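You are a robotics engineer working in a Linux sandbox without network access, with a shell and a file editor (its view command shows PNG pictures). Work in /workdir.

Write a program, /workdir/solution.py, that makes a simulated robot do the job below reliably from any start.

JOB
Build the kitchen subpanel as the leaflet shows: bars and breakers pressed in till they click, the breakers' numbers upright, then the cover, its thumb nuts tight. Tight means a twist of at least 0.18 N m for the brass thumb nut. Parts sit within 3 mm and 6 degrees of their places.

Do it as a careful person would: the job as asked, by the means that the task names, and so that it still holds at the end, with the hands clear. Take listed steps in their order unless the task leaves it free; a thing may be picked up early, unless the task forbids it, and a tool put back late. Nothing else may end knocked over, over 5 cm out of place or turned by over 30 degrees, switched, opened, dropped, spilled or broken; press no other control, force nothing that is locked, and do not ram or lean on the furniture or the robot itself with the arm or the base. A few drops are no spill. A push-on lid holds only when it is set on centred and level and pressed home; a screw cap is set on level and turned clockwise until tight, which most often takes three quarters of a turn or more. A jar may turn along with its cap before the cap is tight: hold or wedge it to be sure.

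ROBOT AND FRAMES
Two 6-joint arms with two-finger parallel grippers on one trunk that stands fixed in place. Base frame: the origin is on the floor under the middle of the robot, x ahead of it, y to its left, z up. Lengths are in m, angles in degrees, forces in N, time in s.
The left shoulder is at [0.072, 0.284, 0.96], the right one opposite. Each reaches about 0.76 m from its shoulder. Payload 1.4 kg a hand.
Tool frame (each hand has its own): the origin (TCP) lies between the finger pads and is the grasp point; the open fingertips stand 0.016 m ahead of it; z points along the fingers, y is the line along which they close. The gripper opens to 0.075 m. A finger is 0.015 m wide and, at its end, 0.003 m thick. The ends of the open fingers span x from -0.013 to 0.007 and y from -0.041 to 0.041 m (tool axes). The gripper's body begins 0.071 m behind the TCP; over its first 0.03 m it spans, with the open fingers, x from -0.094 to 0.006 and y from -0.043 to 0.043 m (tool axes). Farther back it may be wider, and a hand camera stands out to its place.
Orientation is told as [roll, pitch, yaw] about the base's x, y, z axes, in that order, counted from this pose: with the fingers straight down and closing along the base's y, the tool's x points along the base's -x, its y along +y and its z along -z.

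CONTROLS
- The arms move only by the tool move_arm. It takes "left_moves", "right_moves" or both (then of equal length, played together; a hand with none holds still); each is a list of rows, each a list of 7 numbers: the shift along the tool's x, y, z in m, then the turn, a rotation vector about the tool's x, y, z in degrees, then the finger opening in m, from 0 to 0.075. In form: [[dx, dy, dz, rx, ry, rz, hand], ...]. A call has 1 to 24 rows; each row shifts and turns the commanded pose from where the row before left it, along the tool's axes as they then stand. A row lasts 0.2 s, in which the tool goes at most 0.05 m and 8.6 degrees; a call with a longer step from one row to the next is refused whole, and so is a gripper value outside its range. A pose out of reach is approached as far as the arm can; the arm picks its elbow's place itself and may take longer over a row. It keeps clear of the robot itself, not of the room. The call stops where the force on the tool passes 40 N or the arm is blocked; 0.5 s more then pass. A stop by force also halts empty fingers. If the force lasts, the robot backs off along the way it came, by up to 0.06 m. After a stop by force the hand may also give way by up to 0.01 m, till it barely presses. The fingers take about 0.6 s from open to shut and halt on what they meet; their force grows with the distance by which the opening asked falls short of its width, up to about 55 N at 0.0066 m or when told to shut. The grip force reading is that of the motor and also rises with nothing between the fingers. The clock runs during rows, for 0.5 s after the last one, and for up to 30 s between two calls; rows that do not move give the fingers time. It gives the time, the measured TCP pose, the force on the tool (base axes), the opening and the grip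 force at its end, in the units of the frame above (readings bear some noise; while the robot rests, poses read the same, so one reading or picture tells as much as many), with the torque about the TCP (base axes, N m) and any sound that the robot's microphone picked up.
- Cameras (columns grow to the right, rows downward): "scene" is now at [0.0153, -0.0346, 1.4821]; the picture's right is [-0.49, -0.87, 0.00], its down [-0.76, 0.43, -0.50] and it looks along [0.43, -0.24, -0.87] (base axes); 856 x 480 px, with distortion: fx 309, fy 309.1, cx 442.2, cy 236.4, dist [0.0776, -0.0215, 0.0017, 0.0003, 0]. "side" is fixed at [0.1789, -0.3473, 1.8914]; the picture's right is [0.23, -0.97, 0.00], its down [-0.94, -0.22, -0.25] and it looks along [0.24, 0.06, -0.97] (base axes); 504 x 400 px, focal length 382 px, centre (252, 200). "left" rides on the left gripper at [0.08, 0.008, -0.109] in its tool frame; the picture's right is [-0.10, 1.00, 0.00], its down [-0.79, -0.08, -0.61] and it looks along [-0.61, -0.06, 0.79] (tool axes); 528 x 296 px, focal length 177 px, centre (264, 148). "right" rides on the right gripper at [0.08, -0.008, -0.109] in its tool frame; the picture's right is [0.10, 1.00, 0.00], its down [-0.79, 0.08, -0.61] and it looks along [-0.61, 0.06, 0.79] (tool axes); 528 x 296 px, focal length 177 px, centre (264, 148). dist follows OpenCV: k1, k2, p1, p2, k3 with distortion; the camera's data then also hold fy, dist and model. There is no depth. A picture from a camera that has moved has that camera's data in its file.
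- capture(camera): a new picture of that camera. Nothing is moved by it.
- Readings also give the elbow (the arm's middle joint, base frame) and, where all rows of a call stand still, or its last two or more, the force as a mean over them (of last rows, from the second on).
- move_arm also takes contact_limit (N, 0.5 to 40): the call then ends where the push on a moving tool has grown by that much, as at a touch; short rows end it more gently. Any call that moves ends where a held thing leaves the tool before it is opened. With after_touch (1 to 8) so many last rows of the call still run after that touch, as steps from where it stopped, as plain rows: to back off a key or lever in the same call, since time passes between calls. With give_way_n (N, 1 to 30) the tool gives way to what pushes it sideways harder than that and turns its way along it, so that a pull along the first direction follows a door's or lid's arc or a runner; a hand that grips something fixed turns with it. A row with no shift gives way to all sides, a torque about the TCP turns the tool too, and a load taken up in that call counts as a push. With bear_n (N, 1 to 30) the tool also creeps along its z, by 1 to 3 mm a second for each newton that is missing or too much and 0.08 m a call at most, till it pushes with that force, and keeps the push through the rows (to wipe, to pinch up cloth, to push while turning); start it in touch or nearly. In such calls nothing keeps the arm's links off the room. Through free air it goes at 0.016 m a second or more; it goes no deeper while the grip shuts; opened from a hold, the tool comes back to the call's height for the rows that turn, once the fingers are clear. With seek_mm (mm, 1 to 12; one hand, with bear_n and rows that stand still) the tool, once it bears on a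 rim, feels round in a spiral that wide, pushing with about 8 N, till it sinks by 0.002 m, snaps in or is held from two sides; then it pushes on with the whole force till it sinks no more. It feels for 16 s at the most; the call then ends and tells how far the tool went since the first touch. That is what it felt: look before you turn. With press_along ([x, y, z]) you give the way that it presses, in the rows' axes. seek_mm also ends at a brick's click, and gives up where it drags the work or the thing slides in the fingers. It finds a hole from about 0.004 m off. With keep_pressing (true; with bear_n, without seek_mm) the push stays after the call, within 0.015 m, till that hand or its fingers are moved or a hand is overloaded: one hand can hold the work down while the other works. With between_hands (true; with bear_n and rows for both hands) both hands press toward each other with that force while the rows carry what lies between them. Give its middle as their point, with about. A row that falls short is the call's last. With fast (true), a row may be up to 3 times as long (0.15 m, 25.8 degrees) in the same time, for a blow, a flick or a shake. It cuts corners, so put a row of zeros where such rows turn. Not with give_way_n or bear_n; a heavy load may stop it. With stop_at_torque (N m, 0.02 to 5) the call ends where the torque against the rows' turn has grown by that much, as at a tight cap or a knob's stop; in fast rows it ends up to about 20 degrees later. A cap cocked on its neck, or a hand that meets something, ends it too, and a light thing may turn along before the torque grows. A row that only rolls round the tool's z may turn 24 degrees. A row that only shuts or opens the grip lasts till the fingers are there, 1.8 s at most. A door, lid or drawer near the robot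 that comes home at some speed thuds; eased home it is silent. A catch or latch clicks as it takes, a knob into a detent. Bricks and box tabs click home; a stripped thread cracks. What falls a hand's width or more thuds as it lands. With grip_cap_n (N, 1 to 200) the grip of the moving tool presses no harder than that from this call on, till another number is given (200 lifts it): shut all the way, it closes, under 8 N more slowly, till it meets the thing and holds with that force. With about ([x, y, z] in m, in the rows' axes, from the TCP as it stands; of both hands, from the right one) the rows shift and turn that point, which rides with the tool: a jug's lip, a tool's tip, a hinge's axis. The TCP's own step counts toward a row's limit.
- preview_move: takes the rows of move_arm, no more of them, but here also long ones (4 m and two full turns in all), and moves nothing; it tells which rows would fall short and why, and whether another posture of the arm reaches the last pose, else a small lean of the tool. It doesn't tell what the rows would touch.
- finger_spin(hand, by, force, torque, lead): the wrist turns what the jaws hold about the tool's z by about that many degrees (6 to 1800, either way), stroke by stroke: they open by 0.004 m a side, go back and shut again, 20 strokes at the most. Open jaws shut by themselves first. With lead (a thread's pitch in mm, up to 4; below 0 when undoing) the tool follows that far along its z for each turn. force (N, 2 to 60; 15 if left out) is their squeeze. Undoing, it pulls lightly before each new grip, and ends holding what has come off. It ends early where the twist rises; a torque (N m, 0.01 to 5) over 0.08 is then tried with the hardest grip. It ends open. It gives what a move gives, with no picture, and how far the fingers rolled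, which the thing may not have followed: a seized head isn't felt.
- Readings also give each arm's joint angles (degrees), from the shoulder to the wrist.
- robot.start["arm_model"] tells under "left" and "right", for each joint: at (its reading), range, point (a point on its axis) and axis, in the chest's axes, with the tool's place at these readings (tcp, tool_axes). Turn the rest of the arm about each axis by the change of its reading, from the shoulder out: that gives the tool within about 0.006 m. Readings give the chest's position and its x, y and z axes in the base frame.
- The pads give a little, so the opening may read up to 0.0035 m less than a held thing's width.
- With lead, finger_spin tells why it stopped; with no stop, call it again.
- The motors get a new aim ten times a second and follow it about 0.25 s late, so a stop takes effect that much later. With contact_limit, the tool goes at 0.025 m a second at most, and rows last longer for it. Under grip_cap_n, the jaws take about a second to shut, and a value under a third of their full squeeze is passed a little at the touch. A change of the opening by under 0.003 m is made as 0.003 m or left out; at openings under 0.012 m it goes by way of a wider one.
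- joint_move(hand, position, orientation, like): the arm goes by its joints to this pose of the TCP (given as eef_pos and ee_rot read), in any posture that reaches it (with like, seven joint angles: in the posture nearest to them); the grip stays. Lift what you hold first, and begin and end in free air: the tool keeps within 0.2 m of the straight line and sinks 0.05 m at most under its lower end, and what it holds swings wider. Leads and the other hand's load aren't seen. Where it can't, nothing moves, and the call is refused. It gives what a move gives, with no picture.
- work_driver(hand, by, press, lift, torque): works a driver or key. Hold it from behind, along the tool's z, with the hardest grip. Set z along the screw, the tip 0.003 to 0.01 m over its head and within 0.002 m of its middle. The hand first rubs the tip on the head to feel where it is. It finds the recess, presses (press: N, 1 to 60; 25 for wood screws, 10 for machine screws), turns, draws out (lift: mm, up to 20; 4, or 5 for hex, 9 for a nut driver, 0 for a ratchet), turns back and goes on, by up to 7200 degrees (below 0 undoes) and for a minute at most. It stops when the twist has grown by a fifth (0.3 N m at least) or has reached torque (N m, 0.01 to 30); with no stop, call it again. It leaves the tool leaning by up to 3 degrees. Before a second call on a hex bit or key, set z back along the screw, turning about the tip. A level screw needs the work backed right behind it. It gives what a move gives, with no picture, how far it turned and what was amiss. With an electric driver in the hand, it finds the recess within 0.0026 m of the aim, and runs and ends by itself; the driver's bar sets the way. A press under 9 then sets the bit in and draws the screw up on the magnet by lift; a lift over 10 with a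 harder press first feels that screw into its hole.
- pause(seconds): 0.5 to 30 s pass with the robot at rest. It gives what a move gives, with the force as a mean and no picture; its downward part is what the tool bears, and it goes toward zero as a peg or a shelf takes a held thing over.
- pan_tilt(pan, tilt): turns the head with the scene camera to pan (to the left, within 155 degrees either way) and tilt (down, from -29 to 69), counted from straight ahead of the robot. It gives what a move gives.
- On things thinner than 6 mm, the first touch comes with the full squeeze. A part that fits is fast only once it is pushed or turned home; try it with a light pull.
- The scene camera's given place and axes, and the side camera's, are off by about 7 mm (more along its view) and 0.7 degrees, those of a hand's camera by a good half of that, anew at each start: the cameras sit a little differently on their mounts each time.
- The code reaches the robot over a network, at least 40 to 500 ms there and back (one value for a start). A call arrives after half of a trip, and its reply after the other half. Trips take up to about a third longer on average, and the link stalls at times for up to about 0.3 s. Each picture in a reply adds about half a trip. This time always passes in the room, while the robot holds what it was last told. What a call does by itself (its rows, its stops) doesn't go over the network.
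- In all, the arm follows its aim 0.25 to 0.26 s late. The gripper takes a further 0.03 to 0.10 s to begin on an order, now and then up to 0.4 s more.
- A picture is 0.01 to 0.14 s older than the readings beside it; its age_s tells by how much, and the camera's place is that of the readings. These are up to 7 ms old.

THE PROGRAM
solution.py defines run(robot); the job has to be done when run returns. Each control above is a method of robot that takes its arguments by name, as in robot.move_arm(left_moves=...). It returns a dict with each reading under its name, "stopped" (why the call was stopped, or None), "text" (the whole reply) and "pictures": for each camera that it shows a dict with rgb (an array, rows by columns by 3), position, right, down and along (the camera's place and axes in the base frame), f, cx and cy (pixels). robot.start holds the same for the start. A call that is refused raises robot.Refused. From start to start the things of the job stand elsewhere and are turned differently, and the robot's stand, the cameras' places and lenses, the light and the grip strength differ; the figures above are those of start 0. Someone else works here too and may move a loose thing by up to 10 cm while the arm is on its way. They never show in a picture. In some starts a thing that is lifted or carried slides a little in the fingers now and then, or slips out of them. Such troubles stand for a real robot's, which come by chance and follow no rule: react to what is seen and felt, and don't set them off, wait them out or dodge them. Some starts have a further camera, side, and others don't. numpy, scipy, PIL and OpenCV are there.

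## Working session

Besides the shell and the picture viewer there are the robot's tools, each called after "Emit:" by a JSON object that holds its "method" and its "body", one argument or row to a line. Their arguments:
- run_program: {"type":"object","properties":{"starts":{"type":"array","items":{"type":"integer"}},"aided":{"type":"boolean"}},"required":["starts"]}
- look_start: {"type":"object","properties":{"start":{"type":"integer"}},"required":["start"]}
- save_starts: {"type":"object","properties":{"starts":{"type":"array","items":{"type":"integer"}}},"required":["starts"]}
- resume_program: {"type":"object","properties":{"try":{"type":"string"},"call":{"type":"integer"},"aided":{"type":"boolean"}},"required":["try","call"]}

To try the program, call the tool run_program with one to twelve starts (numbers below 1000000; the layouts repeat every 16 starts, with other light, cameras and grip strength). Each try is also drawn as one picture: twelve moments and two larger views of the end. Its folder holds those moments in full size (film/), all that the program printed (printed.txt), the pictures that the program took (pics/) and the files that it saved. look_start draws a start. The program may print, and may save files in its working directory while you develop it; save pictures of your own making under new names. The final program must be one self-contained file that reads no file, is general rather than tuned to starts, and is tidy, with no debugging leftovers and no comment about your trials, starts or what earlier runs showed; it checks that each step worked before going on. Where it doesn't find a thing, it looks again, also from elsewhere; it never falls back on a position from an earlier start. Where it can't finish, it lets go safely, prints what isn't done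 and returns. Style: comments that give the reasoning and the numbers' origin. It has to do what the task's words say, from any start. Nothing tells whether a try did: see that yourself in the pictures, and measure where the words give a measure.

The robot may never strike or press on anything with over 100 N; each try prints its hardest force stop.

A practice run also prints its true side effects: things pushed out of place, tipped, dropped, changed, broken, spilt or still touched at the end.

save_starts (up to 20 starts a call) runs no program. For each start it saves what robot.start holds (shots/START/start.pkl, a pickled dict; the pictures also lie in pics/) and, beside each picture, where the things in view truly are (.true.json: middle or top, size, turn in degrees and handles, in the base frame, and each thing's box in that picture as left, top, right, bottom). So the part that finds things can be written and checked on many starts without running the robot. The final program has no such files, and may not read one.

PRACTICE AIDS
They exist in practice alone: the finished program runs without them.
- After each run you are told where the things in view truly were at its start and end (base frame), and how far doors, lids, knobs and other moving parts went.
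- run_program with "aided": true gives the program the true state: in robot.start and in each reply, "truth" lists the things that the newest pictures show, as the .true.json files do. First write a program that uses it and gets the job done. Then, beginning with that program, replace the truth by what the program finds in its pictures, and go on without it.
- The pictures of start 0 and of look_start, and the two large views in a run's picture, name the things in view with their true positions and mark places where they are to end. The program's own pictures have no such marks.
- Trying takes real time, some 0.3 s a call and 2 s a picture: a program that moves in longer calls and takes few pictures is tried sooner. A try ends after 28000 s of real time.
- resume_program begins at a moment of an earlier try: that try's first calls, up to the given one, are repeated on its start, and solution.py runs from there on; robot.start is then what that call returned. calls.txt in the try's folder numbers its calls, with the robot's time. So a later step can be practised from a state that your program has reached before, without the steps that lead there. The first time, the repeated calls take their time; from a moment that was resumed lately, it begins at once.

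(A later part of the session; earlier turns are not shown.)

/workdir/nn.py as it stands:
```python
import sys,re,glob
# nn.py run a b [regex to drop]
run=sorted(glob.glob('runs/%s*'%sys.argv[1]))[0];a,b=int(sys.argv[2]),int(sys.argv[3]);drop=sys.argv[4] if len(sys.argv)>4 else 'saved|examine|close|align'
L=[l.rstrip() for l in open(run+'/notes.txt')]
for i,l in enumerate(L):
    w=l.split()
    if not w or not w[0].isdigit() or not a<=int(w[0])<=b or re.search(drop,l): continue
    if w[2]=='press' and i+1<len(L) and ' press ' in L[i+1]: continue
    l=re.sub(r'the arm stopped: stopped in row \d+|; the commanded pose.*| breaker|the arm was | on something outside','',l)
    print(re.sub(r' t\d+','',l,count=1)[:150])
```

```bash
cd /workdir && cp -r src src_v2 && python nn.py 027 0 330 'saved|examine|close|carry to|fingertip' | cut -c1-150
```

```text
39 plan ground bar 7.3 S[348 -26]-rz50/40-E-rx60/36-U
48 gripped [-0.9 -0.4 1.1 0.5 0.1 -0.0] w 23.2 of 23.0, open 43 [0 0 20]
52 watch [9.9 -6.3 19.0 -3.4 -3.1 0.2] held 0.82 [1.1 -0.4 -6.4 -0.2 -0.2 -0.5] slid 0 0.00 T[0.0 -1.8 1.9]
56 down [1.6 0.4 -1.8 0.0 -0.1 -0.2] [1.5 0.3 -2.0 0.1 0.0 -0.1] [1.7 0.3 -1.6 0.3 0.1 -0.2]
58 plan ground bar 4.9 E[364 -528]-rx60/36-U
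66 gripped [-1.6 0.3 0.8 0.1 0.0 0.1] w 13.6 of 14.0, open 34 [0 0 40]
69 watch [4.7 -5.7 14.6 -0.8 -1.5 0.2] held 0.78 [0.1 -0.1 0.1 -0.1 -0.9 0.1]  1276 0.62 T[-1.1 3.5 2.3]
74 watch [-2.2 0.6 -3.2 1.6 0.5 0.7] held 0.79 [-0.2 -0.0 -0.2 -0.0 -1.1 0.0]  1245 0.62 T[-1.0 2.6 3.0]
79 watch [-1.6 -1.4 -4.3 0.8 0.6 0.5] held 0.79 [-0.2 -0.0 -0.2 -0.0 -1.1 0.1]  1238 0.62 T[-1.6 3.5 3.1]
84 watch [-1.3 -0.1 -4.2 1.4 0.6 0.4] held 0.78 [-0.2 -0.0 -0.2 -0.0 -1.1 0.1]  1241 0.61 T[-0.9 2.2 3.0]
87 down [0.6 0.9 2.8 1.7 0.2 0.4] [-0.1 0.4 1.1 1.4 0.6 0.4] [-0.1 0.9 2.1 1.5 0.6 0.6]
88 watch [-0.2 7.8 2.8 14.9 0.4 5.2] held 0.85 [1.0 0.1 -2.4 0.0 -15.2 -0.0] slid 1223 0.62 T[-0.6 -1.7 2.3]
90 watch [-0.3 1.0 -0.3 -1.1 0.1 -0.2] held 0.85 [-0.3 -0.1 -0.1 0.0 1.2 -0.2]  1250 0.66 T[-1.7 -0.6 3.2]
93 down [1.7 2.8 9.1 -0.8 -0.8 -0.1] [-0.2 4.5 7.3 -0.3 -0.3 0.2] [-0.1 6.5 8.1 0.5 -0.5 0.8]
94 watch [2.4 3.3 9.1 0.8 -0.6 0.4] held 0.85 [-0.3 -0.1 -0.1 0.0 1.0 -0.1]  1217 0.67 T[-0.9 -1.2 2.7]
100 watch [0.4 2.1 2.8 0.8 -0.7 -0.3] held 0.89 [-0.3 -0.1 -0.1 0.0 1.4 -0.1]  1245 0.66 T[-1.2 -1.3 3.1]
103 watch [0.6 -0.2 1.4 -0.1 -0.9 -0.4] held 0.88 [-0.4 -0.1 -0.1 0.0 1.5 -0.1]  1242 0.66 T[-1.4 -1.2 3.5]
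106 down [3.3 1.5 7.8 0.4 -1.8 -0.3] [2.2 2.3 6.2 0.5 -1.4 -0.1] [3.5 4.9 8.5 1.4 -2.1 0.1]
107 watch [4.1 3.5 8.6 1.4 -2.0 0.0] held 0.87 [-0.3 -0.1 -0.1 -0.0 1.5 -0.1]  1172 0.64 T[-1.4 -1.2 3.4]
108 SETBACK ground bar the bar doesn't find its pocket
111 watch [19.4 -1.4 21.1 -1.8 -4.2 0.1] held 0.73 [1.4 -0.2 -10.4 0.1 2.8 -0.1] slid 64 0.18 T[-12.4 0.2 2.8]
115 down [1.0 0.7 0.4 -0.0 -0.2 -0.2] [0.2 1.3 -2.2 0.3 0.0 -0.4] [0.6 1.4 -1.9 0.4 0.0 -0.4]
117 plan ground bar 4.9 E[363 -527]-rx60/36-U
120 replan [13.2 -43.0 -47.1 -64.1 64.1 -72.5] inf
120 plan ground bar 7.4 S[420 -551]-rz50/40-E-rx60/36-U
129 gripped [-1.1 0.6 0.6 -0.0 -0.1 0.0] w 23.2 of 23.0, open 43 [0 0 20]
132 watch [10.0 -15.4 23.3 -5.0 -2.7 0.4] held 0.81 [2.7 0.2 -4.4 0.1 -0.2 0.2] slid 0 0.00 T[4.8 -0.6 3.7]
136 down [-1.1 1.3 -1.4 0.3 0.1 -0.3] [-1.7 0.8 -3.9 -0.0 0.2 -0.2] [-1.2 0.2 -3.4 -0.1 0.1 -0.3]
138 plan ground bar 4.9 E[361 -528]-rx60/36-U
147 gripped [-0.7 -0.1 0.9 0.3 0.8 -0.7] w 13.6 of 14.0, open 34 [0 0 40]
150 watch [4.9 -6.3 10.1 -1.6 -1.6 -0.3] held 0.90 [-0.1 -0.1 -0.0 0.1 0.0 -0.2]  1139 0.63 T[-0.3 -0.0 0.7]
153 watch [-0.3 -0.4 -1.5 0.2 0.0 0.4] held 0.91 [-0.1 -0.1 -0.1 0.1 0.2 -0.1]  1162 0.61 T[0.1 -0.6 0.2]
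156 down [2.0 0.5 1.9 0.5 -0.7 0.5] [2.4 -1.5 -1.4 -0.5 -0.3 0.3] [4.1 -0.9 1.0 -0.3 -0.6 0.3]
157 watch [3.4 0.5 1.0 -0.3 -0.6 0.5] held 0.91 [-0.1 -0.0 -0.0 0.0 0.2 -0.1]  1070 0.63 T[-0.0 -0.5 0.7]
163 watch [1.3 -2.0 2.7 -1.1 0.2 -1.1] held 0.91 [-0.2 -0.1 -0.1 0.0 0.4 -0.1]  1203 0.62 T[-0.6 -0.4 1.0]
168 watch [-0.7 0.2 2.8 -1.8 0.0 -0.7] held 0.90 [-0.2 -0.1 -0.1 0.0 0.5 -0.1]  1210 0.63 T[-0.6 0.2 0.9]
173 watch [2.9 0.8 4.9 -2.0 -0.9 -0.9] held 0.90 [-0.3 -0.1 -0.2 0.0 0.8 -0.1]  1184 0.62 T[0.0 -0.5 0.9]
176 down [3.3 0.7 3.6 -2.2 -0.9 -1.2] [1.4 -0.1 -1.9 -2.4 -0.2 -1.2] [2.3 0.7 -0.2 -2.1 -0.6 -1.1]
177 watch [3.0 0.3 0.4 -1.4 -0.7 -0.9] held 0.91 [-0.1 -0.0 -0.1 0.0 0.1 -0.1]  1036 0.63 T[-0.6 -0.6 0.3]
179 watch [-0.7 1.1 -0.9 -0.5 -0.1 0.1] held 0.91 [-0.2 -0.0 -0.1 0.0 0.3 -0.1]  1174 0.62 T[0.5 -0.4 2.7]
182 down [1.0 2.2 2.2 -0.1 -0.5 0.2] [0.0 -0.6 -3.3 -0.8 -0.1 -0.4] [1.4 0.1 -0.8 -0.6 -0.3 -0.5]
183 watch [2.2 -0.4 0.5 -0.4 -0.4 -0.3] held 0.91 [-0.2 -0.0 -0.1 0.0 0.0 -0.1]  1091 0.61 T[-0.9 -0.7 0.2]
189 seated [2.6 0.0 1.7 -0.6 -5.1 -0.8] 0.73 left lean 38 T[-1.6 -0.2 -0.1]
197 press 16.3 [0.12 -0.07 -1.00] [-1.9 1.4 -5.5] [-4.9 2.4 16.9] snap [0.1 6.9 4.3 6.5 -0.5 0.1]
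199 plan neutral bar 1.5 U[410 -11]-lx10/10-U
208 gripped [0.7 -1.2 1.1 0.5 0.8 -0.2] w 13.2 of 14.0, open 30 [0 0 20]
211 watch [11.2 -10.1 31.1 -2.1 -2.8 0.2] held 0.62 [0.6 0.1 0.4 0.0 0.2 0.1]  1778 0.63 T[0.2 -0.4 -0.5]
216 watch [3.7 -0.3 0.3 0.1 -0.2 0.3] held 0.70 [0.6 0.0 0.4 -0.0 0.3 0.1]  1618 0.61 T[-0.0 -0.0 -0.9]
221 watch [-0.9 1.2 -0.1 0.4 0.9 0.2] held 0.72 [0.6 0.2 0.5 0.0 0.2 0.3]  1592 0.61 T[0.4 -0.5 -0.5]
224 watch [-0.9 0.6 -3.0 -0.0 0.9 -0.1] held 0.70 [0.6 0.1 0.4 0.0 0.1 0.2]  1582 0.60 T[0.4 -0.9 -0.5]
227 down [4.0 -2.4 6.4 -0.7 -0.3 0.1] [3.8 -2.2 5.6 -0.5 -0.1 -0.0] [4.3 -2.1 6.9 -0.4 -0.0 -0.0]
228 watch [4.1 -2.8 7.0 -0.8 0.0 -0.1] held 0.70 [0.6 0.1 0.5 0.0 0.4 0.1]  1545 0.60 T[-0.1 -0.4 -0.5]
234 watch [0.3 0.5 -0.2 0.7 -0.3 1.2] held 0.71 [0.6 0.1 0.4 -0.0 0.1 0.2]  1609 0.61 T[0.4 -0.7 -0.4]
237 down [1.6 -0.9 6.0 0.4 -0.9 1.4] [1.4 -1.2 5.3 0.4 -0.7 1.4] [1.4 -1.6 6.6 0.3 -0.7 1.4]
238 watch [2.1 -1.5 7.2 -0.1 -0.8 1.5] held 0.72 [0.6 0.1 0.5 0.0 0.6 0.1]  1523 0.58 T[0.1 -0.5 -0.7]
240 watch [-0.1 -0.4 0.9 0.4 -0.1 0.3] held 0.70 [0.6 0.1 0.5 0.0 0.3 0.2]  1596 0.61 T[-0.2 -0.9 -0.5]
243 down [0.7 -1.3 4.2 -0.0 -0.3 0.0] [-1.4 0.7 1.0 0.4 0.0 0.0] [-1.3 -0.2 1.9 0.1 0.0 -0.0]
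244 watch [-0.3 0.0 2.3 -0.1 -0.1 -0.2] held 0.71 [0.6 -0.1 0.5 -0.0 0.5 -0.1]  1556 0.57 T[0.3 -0.0 0.2]
249 seated [-0.1 -0.3 2.1 -0.6 -0.7 -0.1] 0.80 left lean 10 T[0.3 0.1 -0.6]
256 press 14.3 [0.00 -0.00 -1.00] [-0.5 1.5 -3.1] [-3.6 1.6 14.5] snap [-0.1 4.8 3.1 -0.9 -0.0 -0.2]
258 plan neutral bar 4.7 S[396 156]-rz70/20-E-lx50/40-U
267 plan neutral bar 1.6 U[393 161]-lx30/30-U
271 replan [-15.5 -1.4 7.0 -0.8 90.0 0.8] inf
271 plan neutral bar 4.3 S[393 157]-rz70/20-E-lx50/40-U
281 gripped [0.2 0.5 1.0 0.1 0.1 0.1] w 23.0 of 23.0, open 43 [0 0 20]
284 watch [4.6 12.1 23.1 3.6 -3.4 -0.5] held 0.66 [3.9 -0.6 -7.4 -0.4 -0.7 -0.2] slid 1072 0.57 T[0.5 -0.2 2.9]
288 down [-0.7 -4.5 -2.9 0.3 0.3 0.1] [-0.6 -4.4 -3.2 0.3 0.3 0.2] [-0.7 -4.5 -2.9 0.3 0.3 0.2]
290 plan neutral bar 1.7 E[366 -52]-lx50/40-U
304 gripped [-1.1 0.0 1.2 0.3 -0.6 0.3] w 13.2 of 14.0, open 34 [0 0 40]
307 watch [2.2 -0.5 23.9 -3.0 -1.3 0.2] held 0.66 [0.3 0.1 0.4 0.0 2.2 0.1]  1212 0.47 T[0.0 0.9 -1.3]
312 watch [-1.5 -1.6 -1.7 -1.8 0.9 0.4] held 0.44 [0.2 0.1 0.2 0.1 0.9 0.2]  1168 0.45 T[-0.4 -0.2 -0.8]
317 watch [-1.7 2.0 -3.3 -0.7 1.1 0.1] held 0.48 [0.2 0.1 0.2 0.1 0.9 0.1]  1217 0.44 T[-0.2 0.4 -0.3]
322 watch [-0.6 -0.5 -2.1 -1.4 0.8 -0.1] held 0.53 [0.2 0.0 0.2 0.0 0.8 0.0]  1175 0.46 T[-0.3 -0.3 -0.4]
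325 down [0.4 -2.9 4.1 -2.1 0.7 0.1] [-0.4 -0.4 1.1 -1.6 1.1 0.3] [-0.3 -0.4 2.3 -1.8 1.3 0.2]
326 watch [0.3 -1.0 3.1 -1.8 1.4 0.3] held 0.47 [0.3 0.0 0.2 0.0 0.8 0.1]  1190 0.46 T[-0.6 0.6 -0.6]
```

View /workdir/runs/027_start12/film.png

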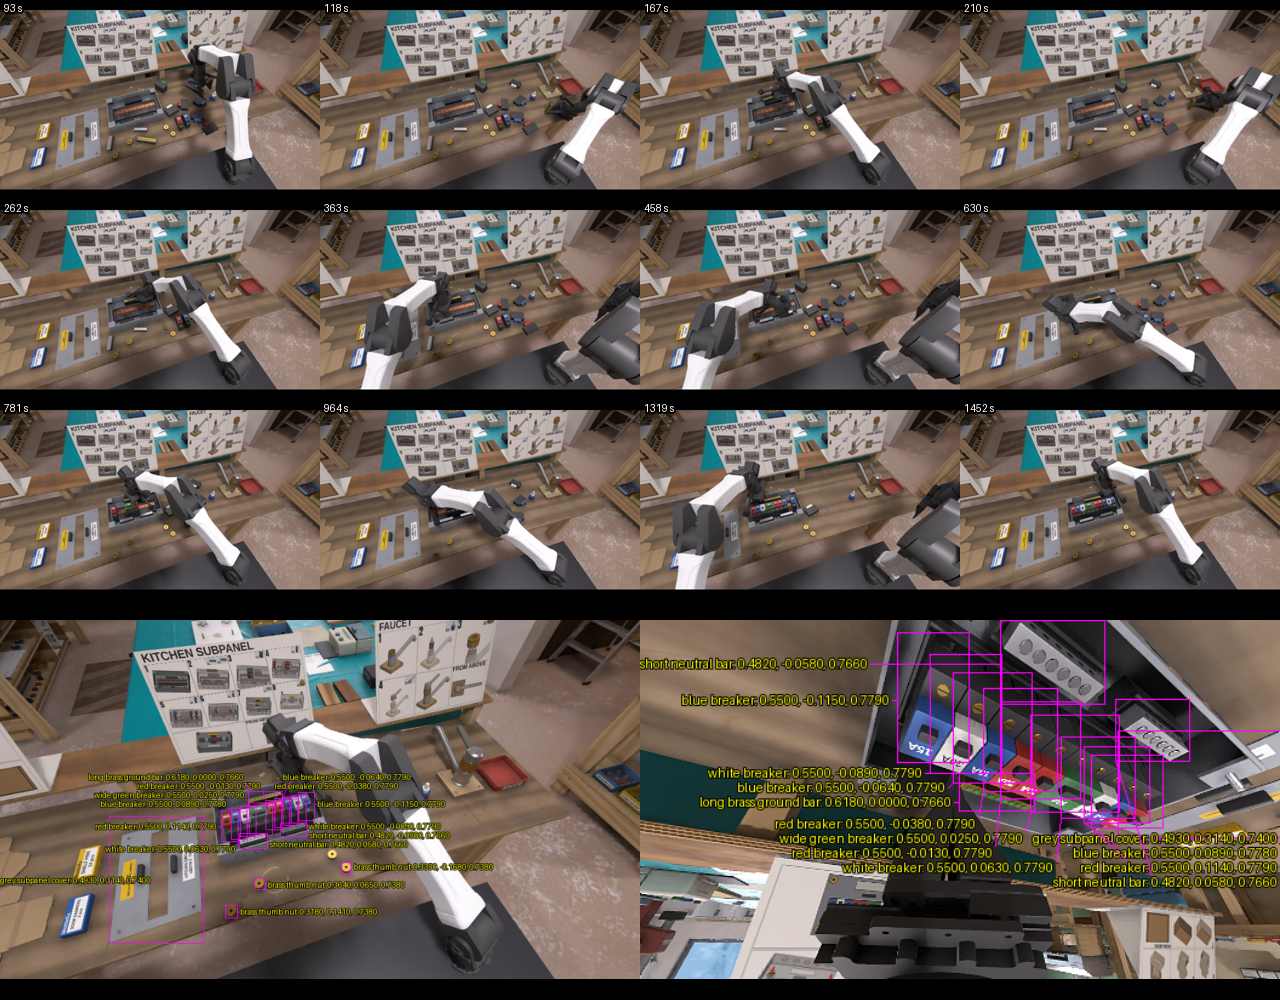

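```bash
cd /workdir && ls -l --time-style=full-iso runs/027_start12/c | awk '{print $7,$9}' | sort | sed -n '2p;$p'; python nn.py 027 330 1020 'saved|examine|close|carry to|fingertip|watch|gripped' | cut -c1-130
```

```text
18:11:32.459002195 39.cell
18:37:18.414457648 1053.cell
332 seated [0.2 0.1 2.1 0.4 -0.1 0.3] 0.80 right lean 12 T[-0.2 -0.0 -0.6]
338 press 13.9 [0.00 0.00 -1.00] [0.8 1.6 -2.4] [3.1 1.6 15.2] snap [-0.2 5.2 2.6 0.8 0.3 -0.0]
340 plan green 5.3 S[684 -219]-rz50/50-S-rx50/40-U-ly30/30-U
355 down [-1.1 -2.3 -0.5 -0.4 -0.0 -0.6] [-1.0 -0.9 -0.5 -0.5 0.2 -0.6] [0.6 1.0 -0.2 -0.6 0.1 -0.5]
357 plan green 3.4 S[363 -527]-rx50/40-U-ly30/30-U
375 down [0.2 0.5 -0.0 0.8 -1.3 0.3] [-0.4 -0.7 -0.6 0.4 -1.1 0.6] [-1.5 -3.1 -0.0 -0.1 -0.8 0.6]
377 plan green 1.6 U[365 -51]-ly30/30-U
406 down [3.7 -0.7 5.4 -0.4 0.1 1.0] [1.2 -0.7 0.3 -0.3 0.8 0.5] [1.5 -1.3 1.0 -0.3 1.0 0.4]
412 seated [0.9 0.2 1.4 0.2 -1.1 0.3] 0.64 left lean 26 T[-0.3 -0.4 0.5]
419 press 16.2 [0.00 -0.00 -1.00] [-0.5 0.3 -4.6] [-2.8 1.6 16.5] snap [0.2 6.3 4.4 5.1 -0.0 -0.4]
421 plan red 2.0 U[380 -225]-ry60/60-U
439 down [0.6 0.2 1.6 -0.2 -0.1 -1.0] [0.3 0.2 1.2 -0.6 0.0 -0.8] [-0.2 0.4 4.7 -0.8 0.0 -1.1]
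447 seated [0.7 0.2 0.1 0.4 -0.2 -0.5] 0.58 left lean 18 T[-0.6 -0.3 1.8]
453 press 13.2 [0.00 -0.00 -1.00] [-1.3 0.9 -2.2] [-0.1 0.1 14.6] snap [0.0 5.1 3.0 1.5 0.1 0.0]
455 plan red 5.1 S[308 -378]-rz0/0-S-rx50/40-U-ry40/40-U
472 down [-1.9 0.2 -0.9 -0.1 0.4 0.3] [-2.0 0.0 -1.2 -0.1 0.5 0.2] [-2.4 0.6 -1.0 -0.0 0.6 0.2]
474 plan red 3.4 S[360 -491]-rx50/40-U-ry40/40-U
489 down [0.5 -1.6 0.0 -0.8 -0.8 -0.8] [0.2 -1.5 -0.3 -0.7 -0.6 -0.9] [0.6 -1.6 0.3 -0.8 -0.8 -0.8]
491 plan red 1.7 U[363 -494]-ry40/40-U
513 edge down [4.0 1.9 8.0 -0.2 -0.7 0.8]
514 edge across [2.2 6.8 6.1 1.1 -0.6 0.6]
515 between [2.9 7.6 27.4 0.8 -1.6 0.7]
522 edge down [-1.2 -0.3 -3.3 -0.9 0.0 -0.1]
523 edge across [-1.7 2.1 -2.2 0.2 0.3 0.2]
524 between [-4.8 1.4 -6.4 0.0 0.7 -0.0]
530 down [0.1 0.5 -0.5 0.1 -0.3 0.2] [-0.1 -0.0 -0.7 -0.1 -0.1 0.1] [0.3 0.4 -0.4 0.0 -0.2 0.1]
536 seated [1.4 1.3 0.8 0.8 -1.1 0.4] 0.69 right lean 28 T[-0.8 -1.1 1.1]
544 press 21.0 [0.00 0.00 -1.00] [-4.3 -1.6 -6.9] [-3.2 -1.7 22.8] snap [0.0 8.3 5.6 6.8 -0.2 -0.1]
546 plan red 5.1 S[500 -300]-rz10/10-S-rx50/40-U-ry40/40-U
549 replan [-2.7 0.0 0.4 -3.7 0.0 -180.0] inf
549 plan red 5.1 S[502 -300]-rz10/10-S-rx50/40-U-ry30/30-U
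559 SETBACK red  (right hand): the held thing left the tool
564 plan red 5.1 S[497 -300]-rz10/10-S-rx50/40-U-ry30/30-U
578 down [0.6 0.2 -0.4 0.6 -0.8 0.1] [0.1 0.3 -0.5 0.4 -0.8 -0.1] [0.5 0.6 -0.0 0.5 -0.8 -0.1]
580 plan red 3.4 S[367 -47]-rx50/40-U-ry30/30-U
602 down [1.9 -0.9 2.2 -0.2 -1.1 -0.6] [1.4 -1.0 1.7 -0.1 -0.9 -0.7] [1.9 -0.9 2.4 -0.0 -1.1 -0.7]
604 plan red 1.6 U[364 -493]-ry30/30-U
627 edge down [1.3 0.4 7.7 0.7 -0.4 -0.2]
628 edge across [6.3 17.7 15.9 3.0 -2.2 0.4]
629 between [3.7 22.9 35.1 3.5 -2.4 1.3]
643 edge down [-1.4 -1.0 -17.7 -1.9 1.3 -0.4]
644 edge across [-1.3 2.5 -6.8 0.0 0.4 0.3]
645 between [-5.4 1.9 -9.9 -0.2 1.3 -0.1]
651 down [-0.5 -0.4 -0.8 -0.3 0.2 -0.3] [-0.7 -0.6 -1.1 -0.4 0.2 -0.2] [0.3 -0.4 -0.3 -0.3 -0.0 -0.2]
657 seated [1.6 1.3 0.7 0.7 -1.0 0.3] 0.65 right lean 28 T[-1.0 -0.8 1.1]
669 press 23.0 [0.00 0.00 -1.00] [-4.4 -2.5 -7.0] [-1.3 -0.7 24.5] snap [0.1 9.3 5.0 8.2 -0.8 0.1]
671 plan blue 2.1 U[386 -267]-ry50/50-U
707 edge down [-7.1 -6.6 -6.5 0.3 -0.9 -0.2]
708 edge across [-7.0 0.7 6.2 2.4 -0.8 0.3]
709 between [7.2 17.5 36.3 3.3 -3.3 0.6]
721 edge down [-6.6 -5.3 -19.4 -1.4 0.8 -0.3]
722 edge across [-7.6 1.7 -1.3 1.3 0.4 0.2]
723 between [-6.8 3.1 -14.3 -0.6 1.4 0.3]
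730 down [0.4 0.8 -1.2 -0.0 -1.7 0.7] [-0.5 0.4 -1.7 -0.1 -1.5 0.5] [0.2 0.7 -1.4 -0.0 -1.6 0.5]
737 seated [0.7 -0.5 0.9 -0.1 -0.9 -0.3] 0.68 left lean 20 T[-0.2 0.5 1.0]
748 press 28.6 [0.00 -0.00 -1.00] [-4.1 1.2 -10.7] [-0.8 0.4 27.0] snap [-0.0 9.5 7.1 4.1 -0.4 0.1]
750 plan blue 3.4 S[383 -342]-rx50/40-U-ry30/30-U
765 down [-0.3 0.4 0.3 0.2 -0.2 0.3] [-0.2 0.1 -0.6 0.1 -0.0 0.0] [0.0 0.3 -0.0 0.2 -0.1 -0.1]
767 plan blue 1.6 U[364 -312]-ry30/30-U
806 edge down [2.6 1.8 -3.4 -1.2 0.2 1.1]
807 edge across [1.7 1.4 -2.0 0.0 -0.2 0.1]
808 between [-2.2 1.6 -4.5 -0.2 0.5 0.2]
815 down [0.7 -1.4 -1.1 -0.1 0.2 0.9] [0.3 -1.7 -1.4 -0.3 0.5 0.9] [0.8 -1.5 -0.4 -0.3 0.6 0.8]
821 seated [1.5 1.0 1.0 0.8 -1.0 0.6] 0.72 right lean 24 T[-1.0 -1.0 0.9]
830 press 22.0 [0.00 0.00 -1.00] [-4.8 -2.3 -5.7] [-2.9 -0.9 23.1] snap [-0.1 9.0 4.3 5.4 0.0 -0.1]
832 plan blue 5.3 S[493 -423]-rz50/50-S-rx50/40-U-ry30/30-U
835 replan [-7.0 0.0 8.5 -1.9 -0.0 180.0] inf
835 plan blue 3.4 S[482 -420]-rx50/40-U-ry30/30-U
849 down [-0.9 -0.6 -0.0 -0.4 -0.5 0.3] [-0.3 -2.6 -3.6 -1.0 -0.4 0.3] [-0.2 -2.4 -3.4 -0.9 -0.4 0.2]
851 plan blue 1.6 U[364 -314]-ry30/30-U
880 down [2.5 -0.6 3.9 -0.2 -0.2 0.8] [0.5 -0.5 -0.3 -0.1 0.2 0.7] [1.1 -0.3 0.5 -0.1 0.1 0.7]
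886 seated [0.6 1.2 0.4 0.7 -0.5 0.3] 0.63 right lean 20 T[-0.3 -0.5 1.5]
892 press 12.8 [0.00 0.00 -1.00] [-1.6 -0.3 -2.8] [0.0 -0.4 14.5] snap [-0.2 4.8 3.5 1.9 -0.2 -0.1]
894 plan white 3.4 S[628 -444]-rx50/40-U-ly30/30-U
909 down [1.9 0.8 1.0 0.8 -1.3 0.5] [1.8 0.9 0.5 0.5 -1.1 0.9] [3.3 -0.2 1.1 0.1 -1.6 1.5]
911 plan white 1.6 U[370 -48]-ly30/30-U
934 edge down [-0.0 -1.1 -1.5 -0.5 -0.6 0.3]
935 edge across [0.5 -1.5 -1.0 -0.2 -0.1 0.2]
936 between [-1.8 -1.7 -6.1 0.0 0.5 -0.3]
947 down [2.0 1.0 -0.8 0.4 0.4 -0.8] [1.8 1.1 -1.3 0.4 0.4 -0.8] [2.2 1.2 -0.4 0.4 0.2 -0.8]
953 seated [0.5 -0.5 1.1 -0.1 -0.4 0.3] 0.69 left lean 22 T[-0.2 -0.0 0.7]
962 press 16.7 [0.00 -0.00 -1.00] [1.6 -0.6 -3.9] [-2.8 0.7 16.3] snap [-0.1 6.1 4.8 3.6 0.1 -0.2]
964 plan white 5.1 S[487 -216]-rz0/0-S-rx50/40-U-ry30/30-U
983 down [2.2 2.5 2.3 0.4 -0.4 -0.3] [1.8 2.5 1.9 0.4 -0.2 0.1] [2.2 1.8 2.4 0.3 -0.5 0.1]
985 plan white 3.4 S[369 -46]-rx50/40-U-ry30/30-U
1004 down [-0.7 2.3 2.3 0.5 -0.8 -0.3] [-0.8 2.0 1.9 0.4 -0.6 -0.5] [-0.6 2.3 2.4 0.5 -0.5 -0.7]
1006 plan white 1.6 U[412 -274]-ry30/30-U
```

```bash
cd /workdir && python nn.py 027 680 730 'saved|examine|close|carry to|fingertip' | cut -c1-140; python tr.py 027 684 722 | cut -c1-175 | sed 's/ q $//'
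```

```text
681 watch [13.0 14.0 70.1 3.3 -6.9 0.5] held 0.53 [-2.2 -0.0 -0.7 -0.1 2.7 0.0]  709 0.72 T[-0.9 -0.1 -0.9]
688 watch [-2.6 -1.8 -8.9 0.6 1.5 -0.4] held 0.47 [-2.8 -0.1 -0.9 -0.1 1.5 -0.0]  1155 0.76 T[-0.3 -0.3 -0.7]
691 watch [-6.7 -6.6 -14.3 -0.0 1.9 -0.0] held 0.50 [-2.8 -0.1 -1.0 -0.1 1.4 -0.1]  1183 0.79 T[-0.4 -0.7 -0.1]
696 watch [0.8 -2.0 -2.9 0.1 -1.3 0.4] held 0.49 [-2.3 -0.1 -0.7 -0.1 2.5 -0.1]  1040 0.73 T[-1.2 -0.5 -0.6]
701 watch [-0.3 -0.2 -2.7 -0.2 -0.8 1.1] held 0.46 [-2.3 -0.0 -0.7 0.0 2.9 -0.1]  1080 0.74 T[-1.0 -1.2 -1.1]
706 watch [0.3 1.2 -1.4 0.4 -0.9 -0.1] held 0.41 [-2.3 -0.0 -0.7 0.0 2.9 -0.1]  1084 0.74 T[-1.6 -1.2 -1.1]
707 edge down [-7.1 -6.6 -6.5 0.3 -0.9 -0.2]
708 edge across [-7.0 0.7 6.2 2.4 -0.8 0.3]
709 between [7.2 17.5 36.3 3.3 -3.3 0.6]
715 watch [1.0 3.3 -2.1 -0.3 0.8 0.2] held 0.50 [-2.6 -0.0 -0.9 -0.1 1.7 -0.1]  1032 0.76 T[0.7 0.3 2.7]
720 watch [-0.8 -1.5 -1.5 -0.4 -0.1 -0.2] held 0.49 [-2.4 -0.0 -0.8 -0.0 2.1 -0.1]  1017 0.74 T[-0.4 -0.5 -0.3]
721 edge down [-6.6 -5.3 -19.4 -1.4 0.8 -0.3]
722 edge across [-7.6 1.7 -1.3 1.3 0.4 0.2]
723 between [-6.8 3.1 -14.3 -0.6 1.4 0.3]
725 watch [-0.0 0.8 -0.0 -0.2 -1.7 0.3] held 0.55 [-2.1 -0.1 -0.6 -0.1 3.5 -0.1]  1342 0.44 T[-0.9 -0.7 -1.1]
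727 watch [-1.6 -0.5 -5.2 -0.5 -1.2 0.4] held 0.52 [-2.2 -0.1 -0.6 -0.1 3.2 -0.1]  1334 0.44 T[-0.7 -0.6 -1.0]
730 down [0.4 0.8 -1.2 -0.0 -1.7 0.7] [-0.5 0.4 -1.7 -0.1 -1.5 0.5] [0.2 0.7 -1.4 -0.0 -1.6 0.5]
684 r 2 dcmd [-0.07 -2.56 1.71 -0.41 -0.35 0.11] dq [0.04 -2.96 4.05 -2.31 -0.09 -0.20] lag [-14.12 -47.91 91.92 -62.35 -4.89 -23.04] dp [0.6 1.0 10.4]
685 r 2 dcmd [-0.00 -0.00 -0.00 0.00 0.00 0.49] dq [-0.01 -0.11 0.80 -0.33 -0.02 0.31] lag [-14.11 -47.80 91.11 -62.02 -4.88 -22.86] dp [-0.6 -1.1 -3.1]
686 r 2 dcmd [-0.05 -1.25 0.83 -0.53 0.70 0.89] dq [0.01 -1.39 2.42 -1.25 0.44 0.20] lag [-14.16 -47.66 89.53 -61.30 -4.62 -22.17] dp [-1.2 0.4 1.4]
687 r 1 dcmd [0.05 2.05 -0.95 -0.21 0.21 -0.52] dq [0.02 -0.65 1.99 -1.55 0.07 0.16] lag [-14.14 -44.96 86.58 -59.95 -4.48 -22.86] dp [0.0 0.5 -2.8]
689 r 2 dcmd [-0.02 -0.24 0.13 -0.13 -0.06 0.79] dq [-0.12 0.18 -0.58 0.29 0.05 0.41] lag [-14.04 -45.38 87.30 -60.38 -4.59 -22.48] dp [1.1 -0.9 1.1]
690 r 1 dcmd [-0.10 0.62 -0.15 -0.49 0.03 -0.28] dq [-0.05 -0.22 1.39 -0.80 -0.01 0.13] lag [-14.09 -44.54 85.76 -60.07 -4.55 -22.90] dp [-0.5 -1.4 -4.8]
692 r 2 dcmd [-0.06 -0.77 0.43 -0.44 -0.19 0.64] dq [0.00 -0.28 -1.58 0.41 0.00 0.08] lag [-14.15 -45.02 87.77 -60.92 -4.74 -22.33] dp [2.7 2.7 11.9]
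693 r 2 dcmd [-0.09 -0.11 0.13 -1.62 -0.42 0.38] dq [0.07 0.43 -0.24 -0.97 -0.05 0.20] lag [-14.31 -45.56 88.14 -61.56 -5.11 -22.15] dp [2.1 2.9 -1.2]
694 r 2 dcmd [0.99 0.07 -0.79 1.50 -2.22 -0.22] dq [0.44 -0.06 -0.75 -0.02 -1.18 0.38] lag [-13.76 -45.43 88.10 -60.03 -6.15 -22.75] dp [0.2 2.3 6.6]
695 r 2 dcmd [0.06 0.08 0.07 0.39 1.31 0.25] dq [0.03 0.13 0.93 -0.02 0.14 0.26] lag [-13.74 -45.48 87.24 -59.62 -4.99 -22.76] dp [-2.4 -1.6 -7.2]
697 r 2 dcmd [0.02 -0.70 0.37 0.82 0.56 -0.74] dq [-0.04 -0.54 0.71 0.70 0.38 -0.43] lag [-13.67 -45.64 86.90 -59.51 -4.81 -23.07] dp [-2.9 -1.9 -0.4]
698 r 2 dcmd [0.00 0.00 0.00 0.00 -0.00 -0.56] dq [0.02 -0.83 2.38 -1.31 0.26 -0.18] lag [-13.69 -44.82 84.52 -58.20 -5.07 -23.45] dp [-1.6 -0.3 -4.0]
699 r 2 dcmd [-0.07 -0.91 0.48 -0.49 -0.23 1.34] dq [0.07 0.52 -3.22 1.31 0.00 0.49] lag [-13.84 -46.24 88.22 -60.00 -5.30 -22.60] dp [2.7 3.5 12.1]
700 r 2 dcmd [0.04 1.49 -0.95 0.20 0.20 0.64] dq [-0.02 0.86 -0.33 0.43 -0.01 0.42] lag [-13.78 -45.61 87.60 -60.24 -5.09 -22.38] dp [-1.0 -1.7 -7.7]
702 r 2 dcmd [0.07 0.10 -0.23 1.82 -0.38 -2.01] dq [0.06 0.22 -0.98 1.68 -0.35 -0.92] lag [-13.77 -45.74 88.35 -60.10 -5.11 -23.48] dp [-2.3 -2.0 1.1]
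703 r 2 dcmd [-0.05 -0.07 0.08 -0.94 -0.25 0.09] dq [-0.04 -0.95 2.62 -2.31 0.04 -0.14] lag [-13.78 -44.85 85.82 -58.73 -5.40 -23.25] dp [1.3 1.0 -2.1]
704 r 2 dcmd [-0.00 0.00 0.00 -0.00 0.00 0.96] dq [0.03 0.74 -1.49 1.18 -0.05 0.58] lag [-13.81 -45.59 87.30 -59.92 -5.35 -22.86] dp [-0.6 -0.8 -0.6]
705 r 2 dcmd [0.00 0.00 -0.04 0.17 -0.23 -1.58] dq [-0.01 0.14 -0.68 0.15 -0.11 -1.04] lag [-13.80 -45.74 87.94 -59.90 -5.47 -23.40] dp [1.1 1.4 2.4]
707 r 6 dcmd [0.12 4.58 -3.07 0.79 0.63 -0.22] dq [-0.05 1.21 1.33 -0.92 -0.12 0.13] lag [-13.64 -42.37 83.53 -58.19 -4.72 -23.75] dp [-1.4 -2.7 -19.0]
708 r 3 dcmd [0.57 -4.10 1.94 -2.20 1.63 0.35] dq [0.21 3.51 -9.36 4.92 1.53 -0.76] lag [-13.28 -49.98 94.84 -65.32 -4.62 -22.65] dp [-0.1 9.5 10.0]
709 r 9 dcmd [-2.69 5.40 0.94 -8.83 4.14 -0.71] dq [-1.34 -8.48 17.32 -14.97 3.26 -1.05] lag [-14.63 -36.11 78.46 -59.18 -3.74 -22.31] dp [13.3 5.8 6.7] q [45 65 -53 -53 -31 -
710 r 2 dcmd [1.80 -5.95 -0.52 11.96 -5.49 1.38] dq [0.94 7.08 -17.20 16.17 -4.11 1.99] lag [-13.78 -49.14 95.14 -63.39 -5.12 -22.92] dp [-11.3 -13.8 6.2]
711 r 2 dcmd [-0.00 0.00 -0.00 0.00 0.00 -1.02] dq [0.08 0.53 0.73 -0.16 -0.10 -0.58] lag [-13.86 -49.66 94.41 -63.22 -5.02 -23.36] dp [-1.9 -0.6 -9.5]
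712 r 2 dcmd [-0.06 -1.00 0.62 -0.61 -0.26 1.38] dq [0.03 1.44 -6.45 2.96 -0.22 0.61] lag [-13.95 -52.11 101.48 -66.79 -5.06 -22.58] dp [3.0 2.3 18.9]
713 r 2 dcmd [0.05 2.31 -1.50 0.33 0.32 -0.11] dq [0.11 -0.72 4.01 -1.81 -0.09 0.09] lag [-14.01 -49.07 95.97 -64.65 -4.65 -22.78] dp [-2.5 -1.3 -13.3]
714 r 2 dcmd [-0.02 -0.03 0.03 -0.39 -0.11 0.30] dq [-0.01 1.35 -2.24 0.39 -0.04 0.03] lag [-14.02 -50.45 98.24 -65.43 -4.72 -22.51] dp [1.9 1.7 -1.3]
716 r 2 dcmd [-0.05 -0.06 -0.06 -0.35 -1.01 -0.19] dq [0.01 -0.60 0.60 -1.25 -0.55 0.35] lag [-14.08 -49.91 97.59 -64.53 -5.18 -23.05] dp [3.2 1.2 5.5]
717 r 2 dcmd [0.00 0.00 0.00 0.00 0.00 -0.39] dq [-0.06 -0.38 0.72 -0.67 -0.00 -0.33] lag [-14.03 -49.53 96.87 -63.86 -5.18 -23.12] dp [1.1 0.5 0.8]
718 r 2 dcmd [0.06 0.08 -0.09 1.15 0.31 -0.11] dq [0.06 1.23 -1.93 2.00 -0.17 -0.02] lag [-14.02 -50.67 98.71 -64.71 -4.70 -23.21] dp [-2.8 -2.6 -4.5]
719 r 2 dcmd [-0.05 -0.06 0.07 -0.84 -0.22 -0.35] dq [-0.03 0.46 -0.91 0.43 0.04 -0.04] lag [-14.04 -51.19 99.69 -65.98 -4.97 -23.53] dp [0.2 0.0 -0.1]
721 r 8 dcmd [0.18 5.77 -3.97 1.08 0.78 -0.27] dq [0.04 0.24 6.14 -3.47 -0.08 -0.16] lag [-13.91 -45.66 89.57 -61.43 -4.11 -23.64] dp [-3.6 -3.2 -33.3] q [46 76 -70 -38 -36 -3
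722 r 9 dcmd [0.76 -3.65 2.54 -3.68 1.27 0.45] dq [0.28 0.29 -3.95 2.09 1.45 -0.87] lag [-13.43 -49.60 96.06 -67.20 -4.29 -22.32] dp [-1.5 8.8 15.4] q [46 76 -74 -36 -35 -33]
```

```bash
cd /workdir && head -3 runs/027_start12/calls.txt | cut -c1-200; tail -2 runs/027_start12/calls.txt | cut -c1-200; python nn.py 027 1006 1060 'saved|examine|close|carry to|fingertip|watch' | cut -c1-140; cat src/shapes.py | sed -n 1,60p
```

```text
1 5.6 s move_arm
2 8.8 s move_arm
3 9.9 s pan_tilt
1052 1450.9 s move_arm
1053 1452.2 s move_arm
1006 plan white 1.6 U[412 -274]-ry30/30-U
1013 gripped [1.1 -0.6 0.9 0.1 0.1 0.0] w 23.8 of 24.6, open 45 [0 0 16]
1028 edge down [0.4 0.5 1.2 0.3 0.3 0.5]
1029 edge across [3.0 -2.0 1.6 -0.3 -0.3 -0.3]
1030 between [-2.4 -3.2 -6.3 -0.3 0.9 -0.1]
1036 down [1.7 -0.8 0.0 -0.1 0.4 -0.2] [1.5 -1.0 -0.1 -0.2 0.4 -0.2] [1.8 -0.7 0.5 -0.2 0.4 -0.2]
1042 seated [1.2 -0.2 1.0 -0.4 -0.6 0.5] 0.76 right lean 22 T[-0.8 -0.2 0.9]
1051 press 22.4 [0.00 0.00 -1.00] [-5.1 -2.3 -6.5] [-1.3 -0.3 24.0] snap [-0.0 8.3 5.2 4.3 0.2 0.1]
from cam import *

# Each paint's colour (RGB) on a top face and on a side face: medians over many pictures, scaled to one bench colour.
PAINT = dict(bench=((128, 107, 84), (70, 58, 45)), steel=((161, 159, 159), (82, 80, 79)), floor=((91, 90, 90), (45, 45, 45)),
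             black=((82, 78, 77), (32, 29, 28)), body=((90, 86, 84), (38, 34, 30)), hole=((50, 45, 38), (25, 22, 20)),
             red=((192, 82, 76), (84, 30, 24)), blue=((88, 120, 176), (36, 46, 68)), green=((104, 154, 106), (38, 59, 35)),
             white=((220, 213, 207), (99, 92, 84)), tin=((198, 194, 192), (105, 96, 87)), brass=((190, 151, 74), (74, 51, 21)),
             copper=((193, 115, 72), (58, 24, 11)), yellow=((227, 183, 58), (100, 80, 25)))
PAINTS = list(PAINT)
COLOURS = np.array(list(PAINT.values()), float)


def lit(paint, up):
    """The colour of a paint on faces whose normals point upward by so much."""
    return COLOURS[paint, 1] + (COLOURS[paint, 0] - COLOURS[paint, 1]) * np.maximum(up, 0)[:, None]


def block(paint, x, y, z, axis=-1):
    """A box by its spans in mm (one number: that far either way); with axis, the cylinder inside it."""
    spans = np.array([(-s, s) if np.isscalar(s) else sorted(s) for s in (x, y, z)]) / 1000
    return spans[:, 0], spans[:, 1], PAINTS.index(paint), axis


def disc(paint, x, y, r, z):
    return block(paint, (x - r, x + r), (y - r, y + r), z, 2)


def frame(paint, x, y, z, width):
    """Four blocks that make a rim with these outer spans."""
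    (x0, x1), (y0, y1) = [(-s, s) if np.isscalar(s) else sorted(s) for s in (x, y)]
    return [block(paint, (x0, x0 + width), (y0, y1), z), block(paint, (x1 - width, x1), (y0, y1), z),
            block(paint, (x0 + width, x1 - width), (y0, y0 + width), z),
            block(paint, (x0 + width, x1 - width), (y1 - width, y1), z)]


class Shape:
    """A rigid thing made of blocks, with points along the edges that a camera can see."""

    def __init__(self, blocks, step=0.003):
        self.lo, self.hi, self.paint, self.axis = (np.array(v) for v in zip(*blocks))
        self.low, self.high = self.lo.min(0), self.hi.max(0)
        points, tangents, across, owner = [], [], [], []
        for n, (lo, hi, _, axis) in enumerate(blocks):
            for k in range(3) if axis < 0 else [axis]:
                i, j = (k + 1) % 3, (k + 2) % 3
                I, J, K = np.eye(3)[[i, j, k]]
                if axis < 0:
                    count = int((hi[k] - lo[k]) / step + 0.25)
                    rows = [(a * I + b * J + (lo[k] + (hi[k] - lo[k]) * (m + 0.5) / count) * K, K, I)
                            for m in range(count) for a in (lo[i], hi[i]) for b in (lo[j], hi[j])]
                else:
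                    r, mid = (hi[i] - lo[i]) / 2, (lo + hi) / 2 * (1 - K)
                    turns = np.linspace(0, 2 * np.pi, max(8, int(2 * np.pi * r / step)), endpoint=False)
                    rows = [(mid + r * (np.cos(a) * I + np.sin(a) * J) + h * K, np.cos(a) * J - np.sin(a) * I, K)
                            for a in turns for h in ([lo[k], hi[k]] if hi[k] - lo[k] > 0.0012 else [hi[k]])]
                for p, t, u in rows:
                    points.append(p), tangents.append(t), across.append(u), owner.append(n)
        P, D, U = np.array(points), np.array(tangents), np.array(across)
        # An edge is real where the four quadrants around it are neither all filled nor one flat face of one paint.
        V = np.cross(D, U)
```

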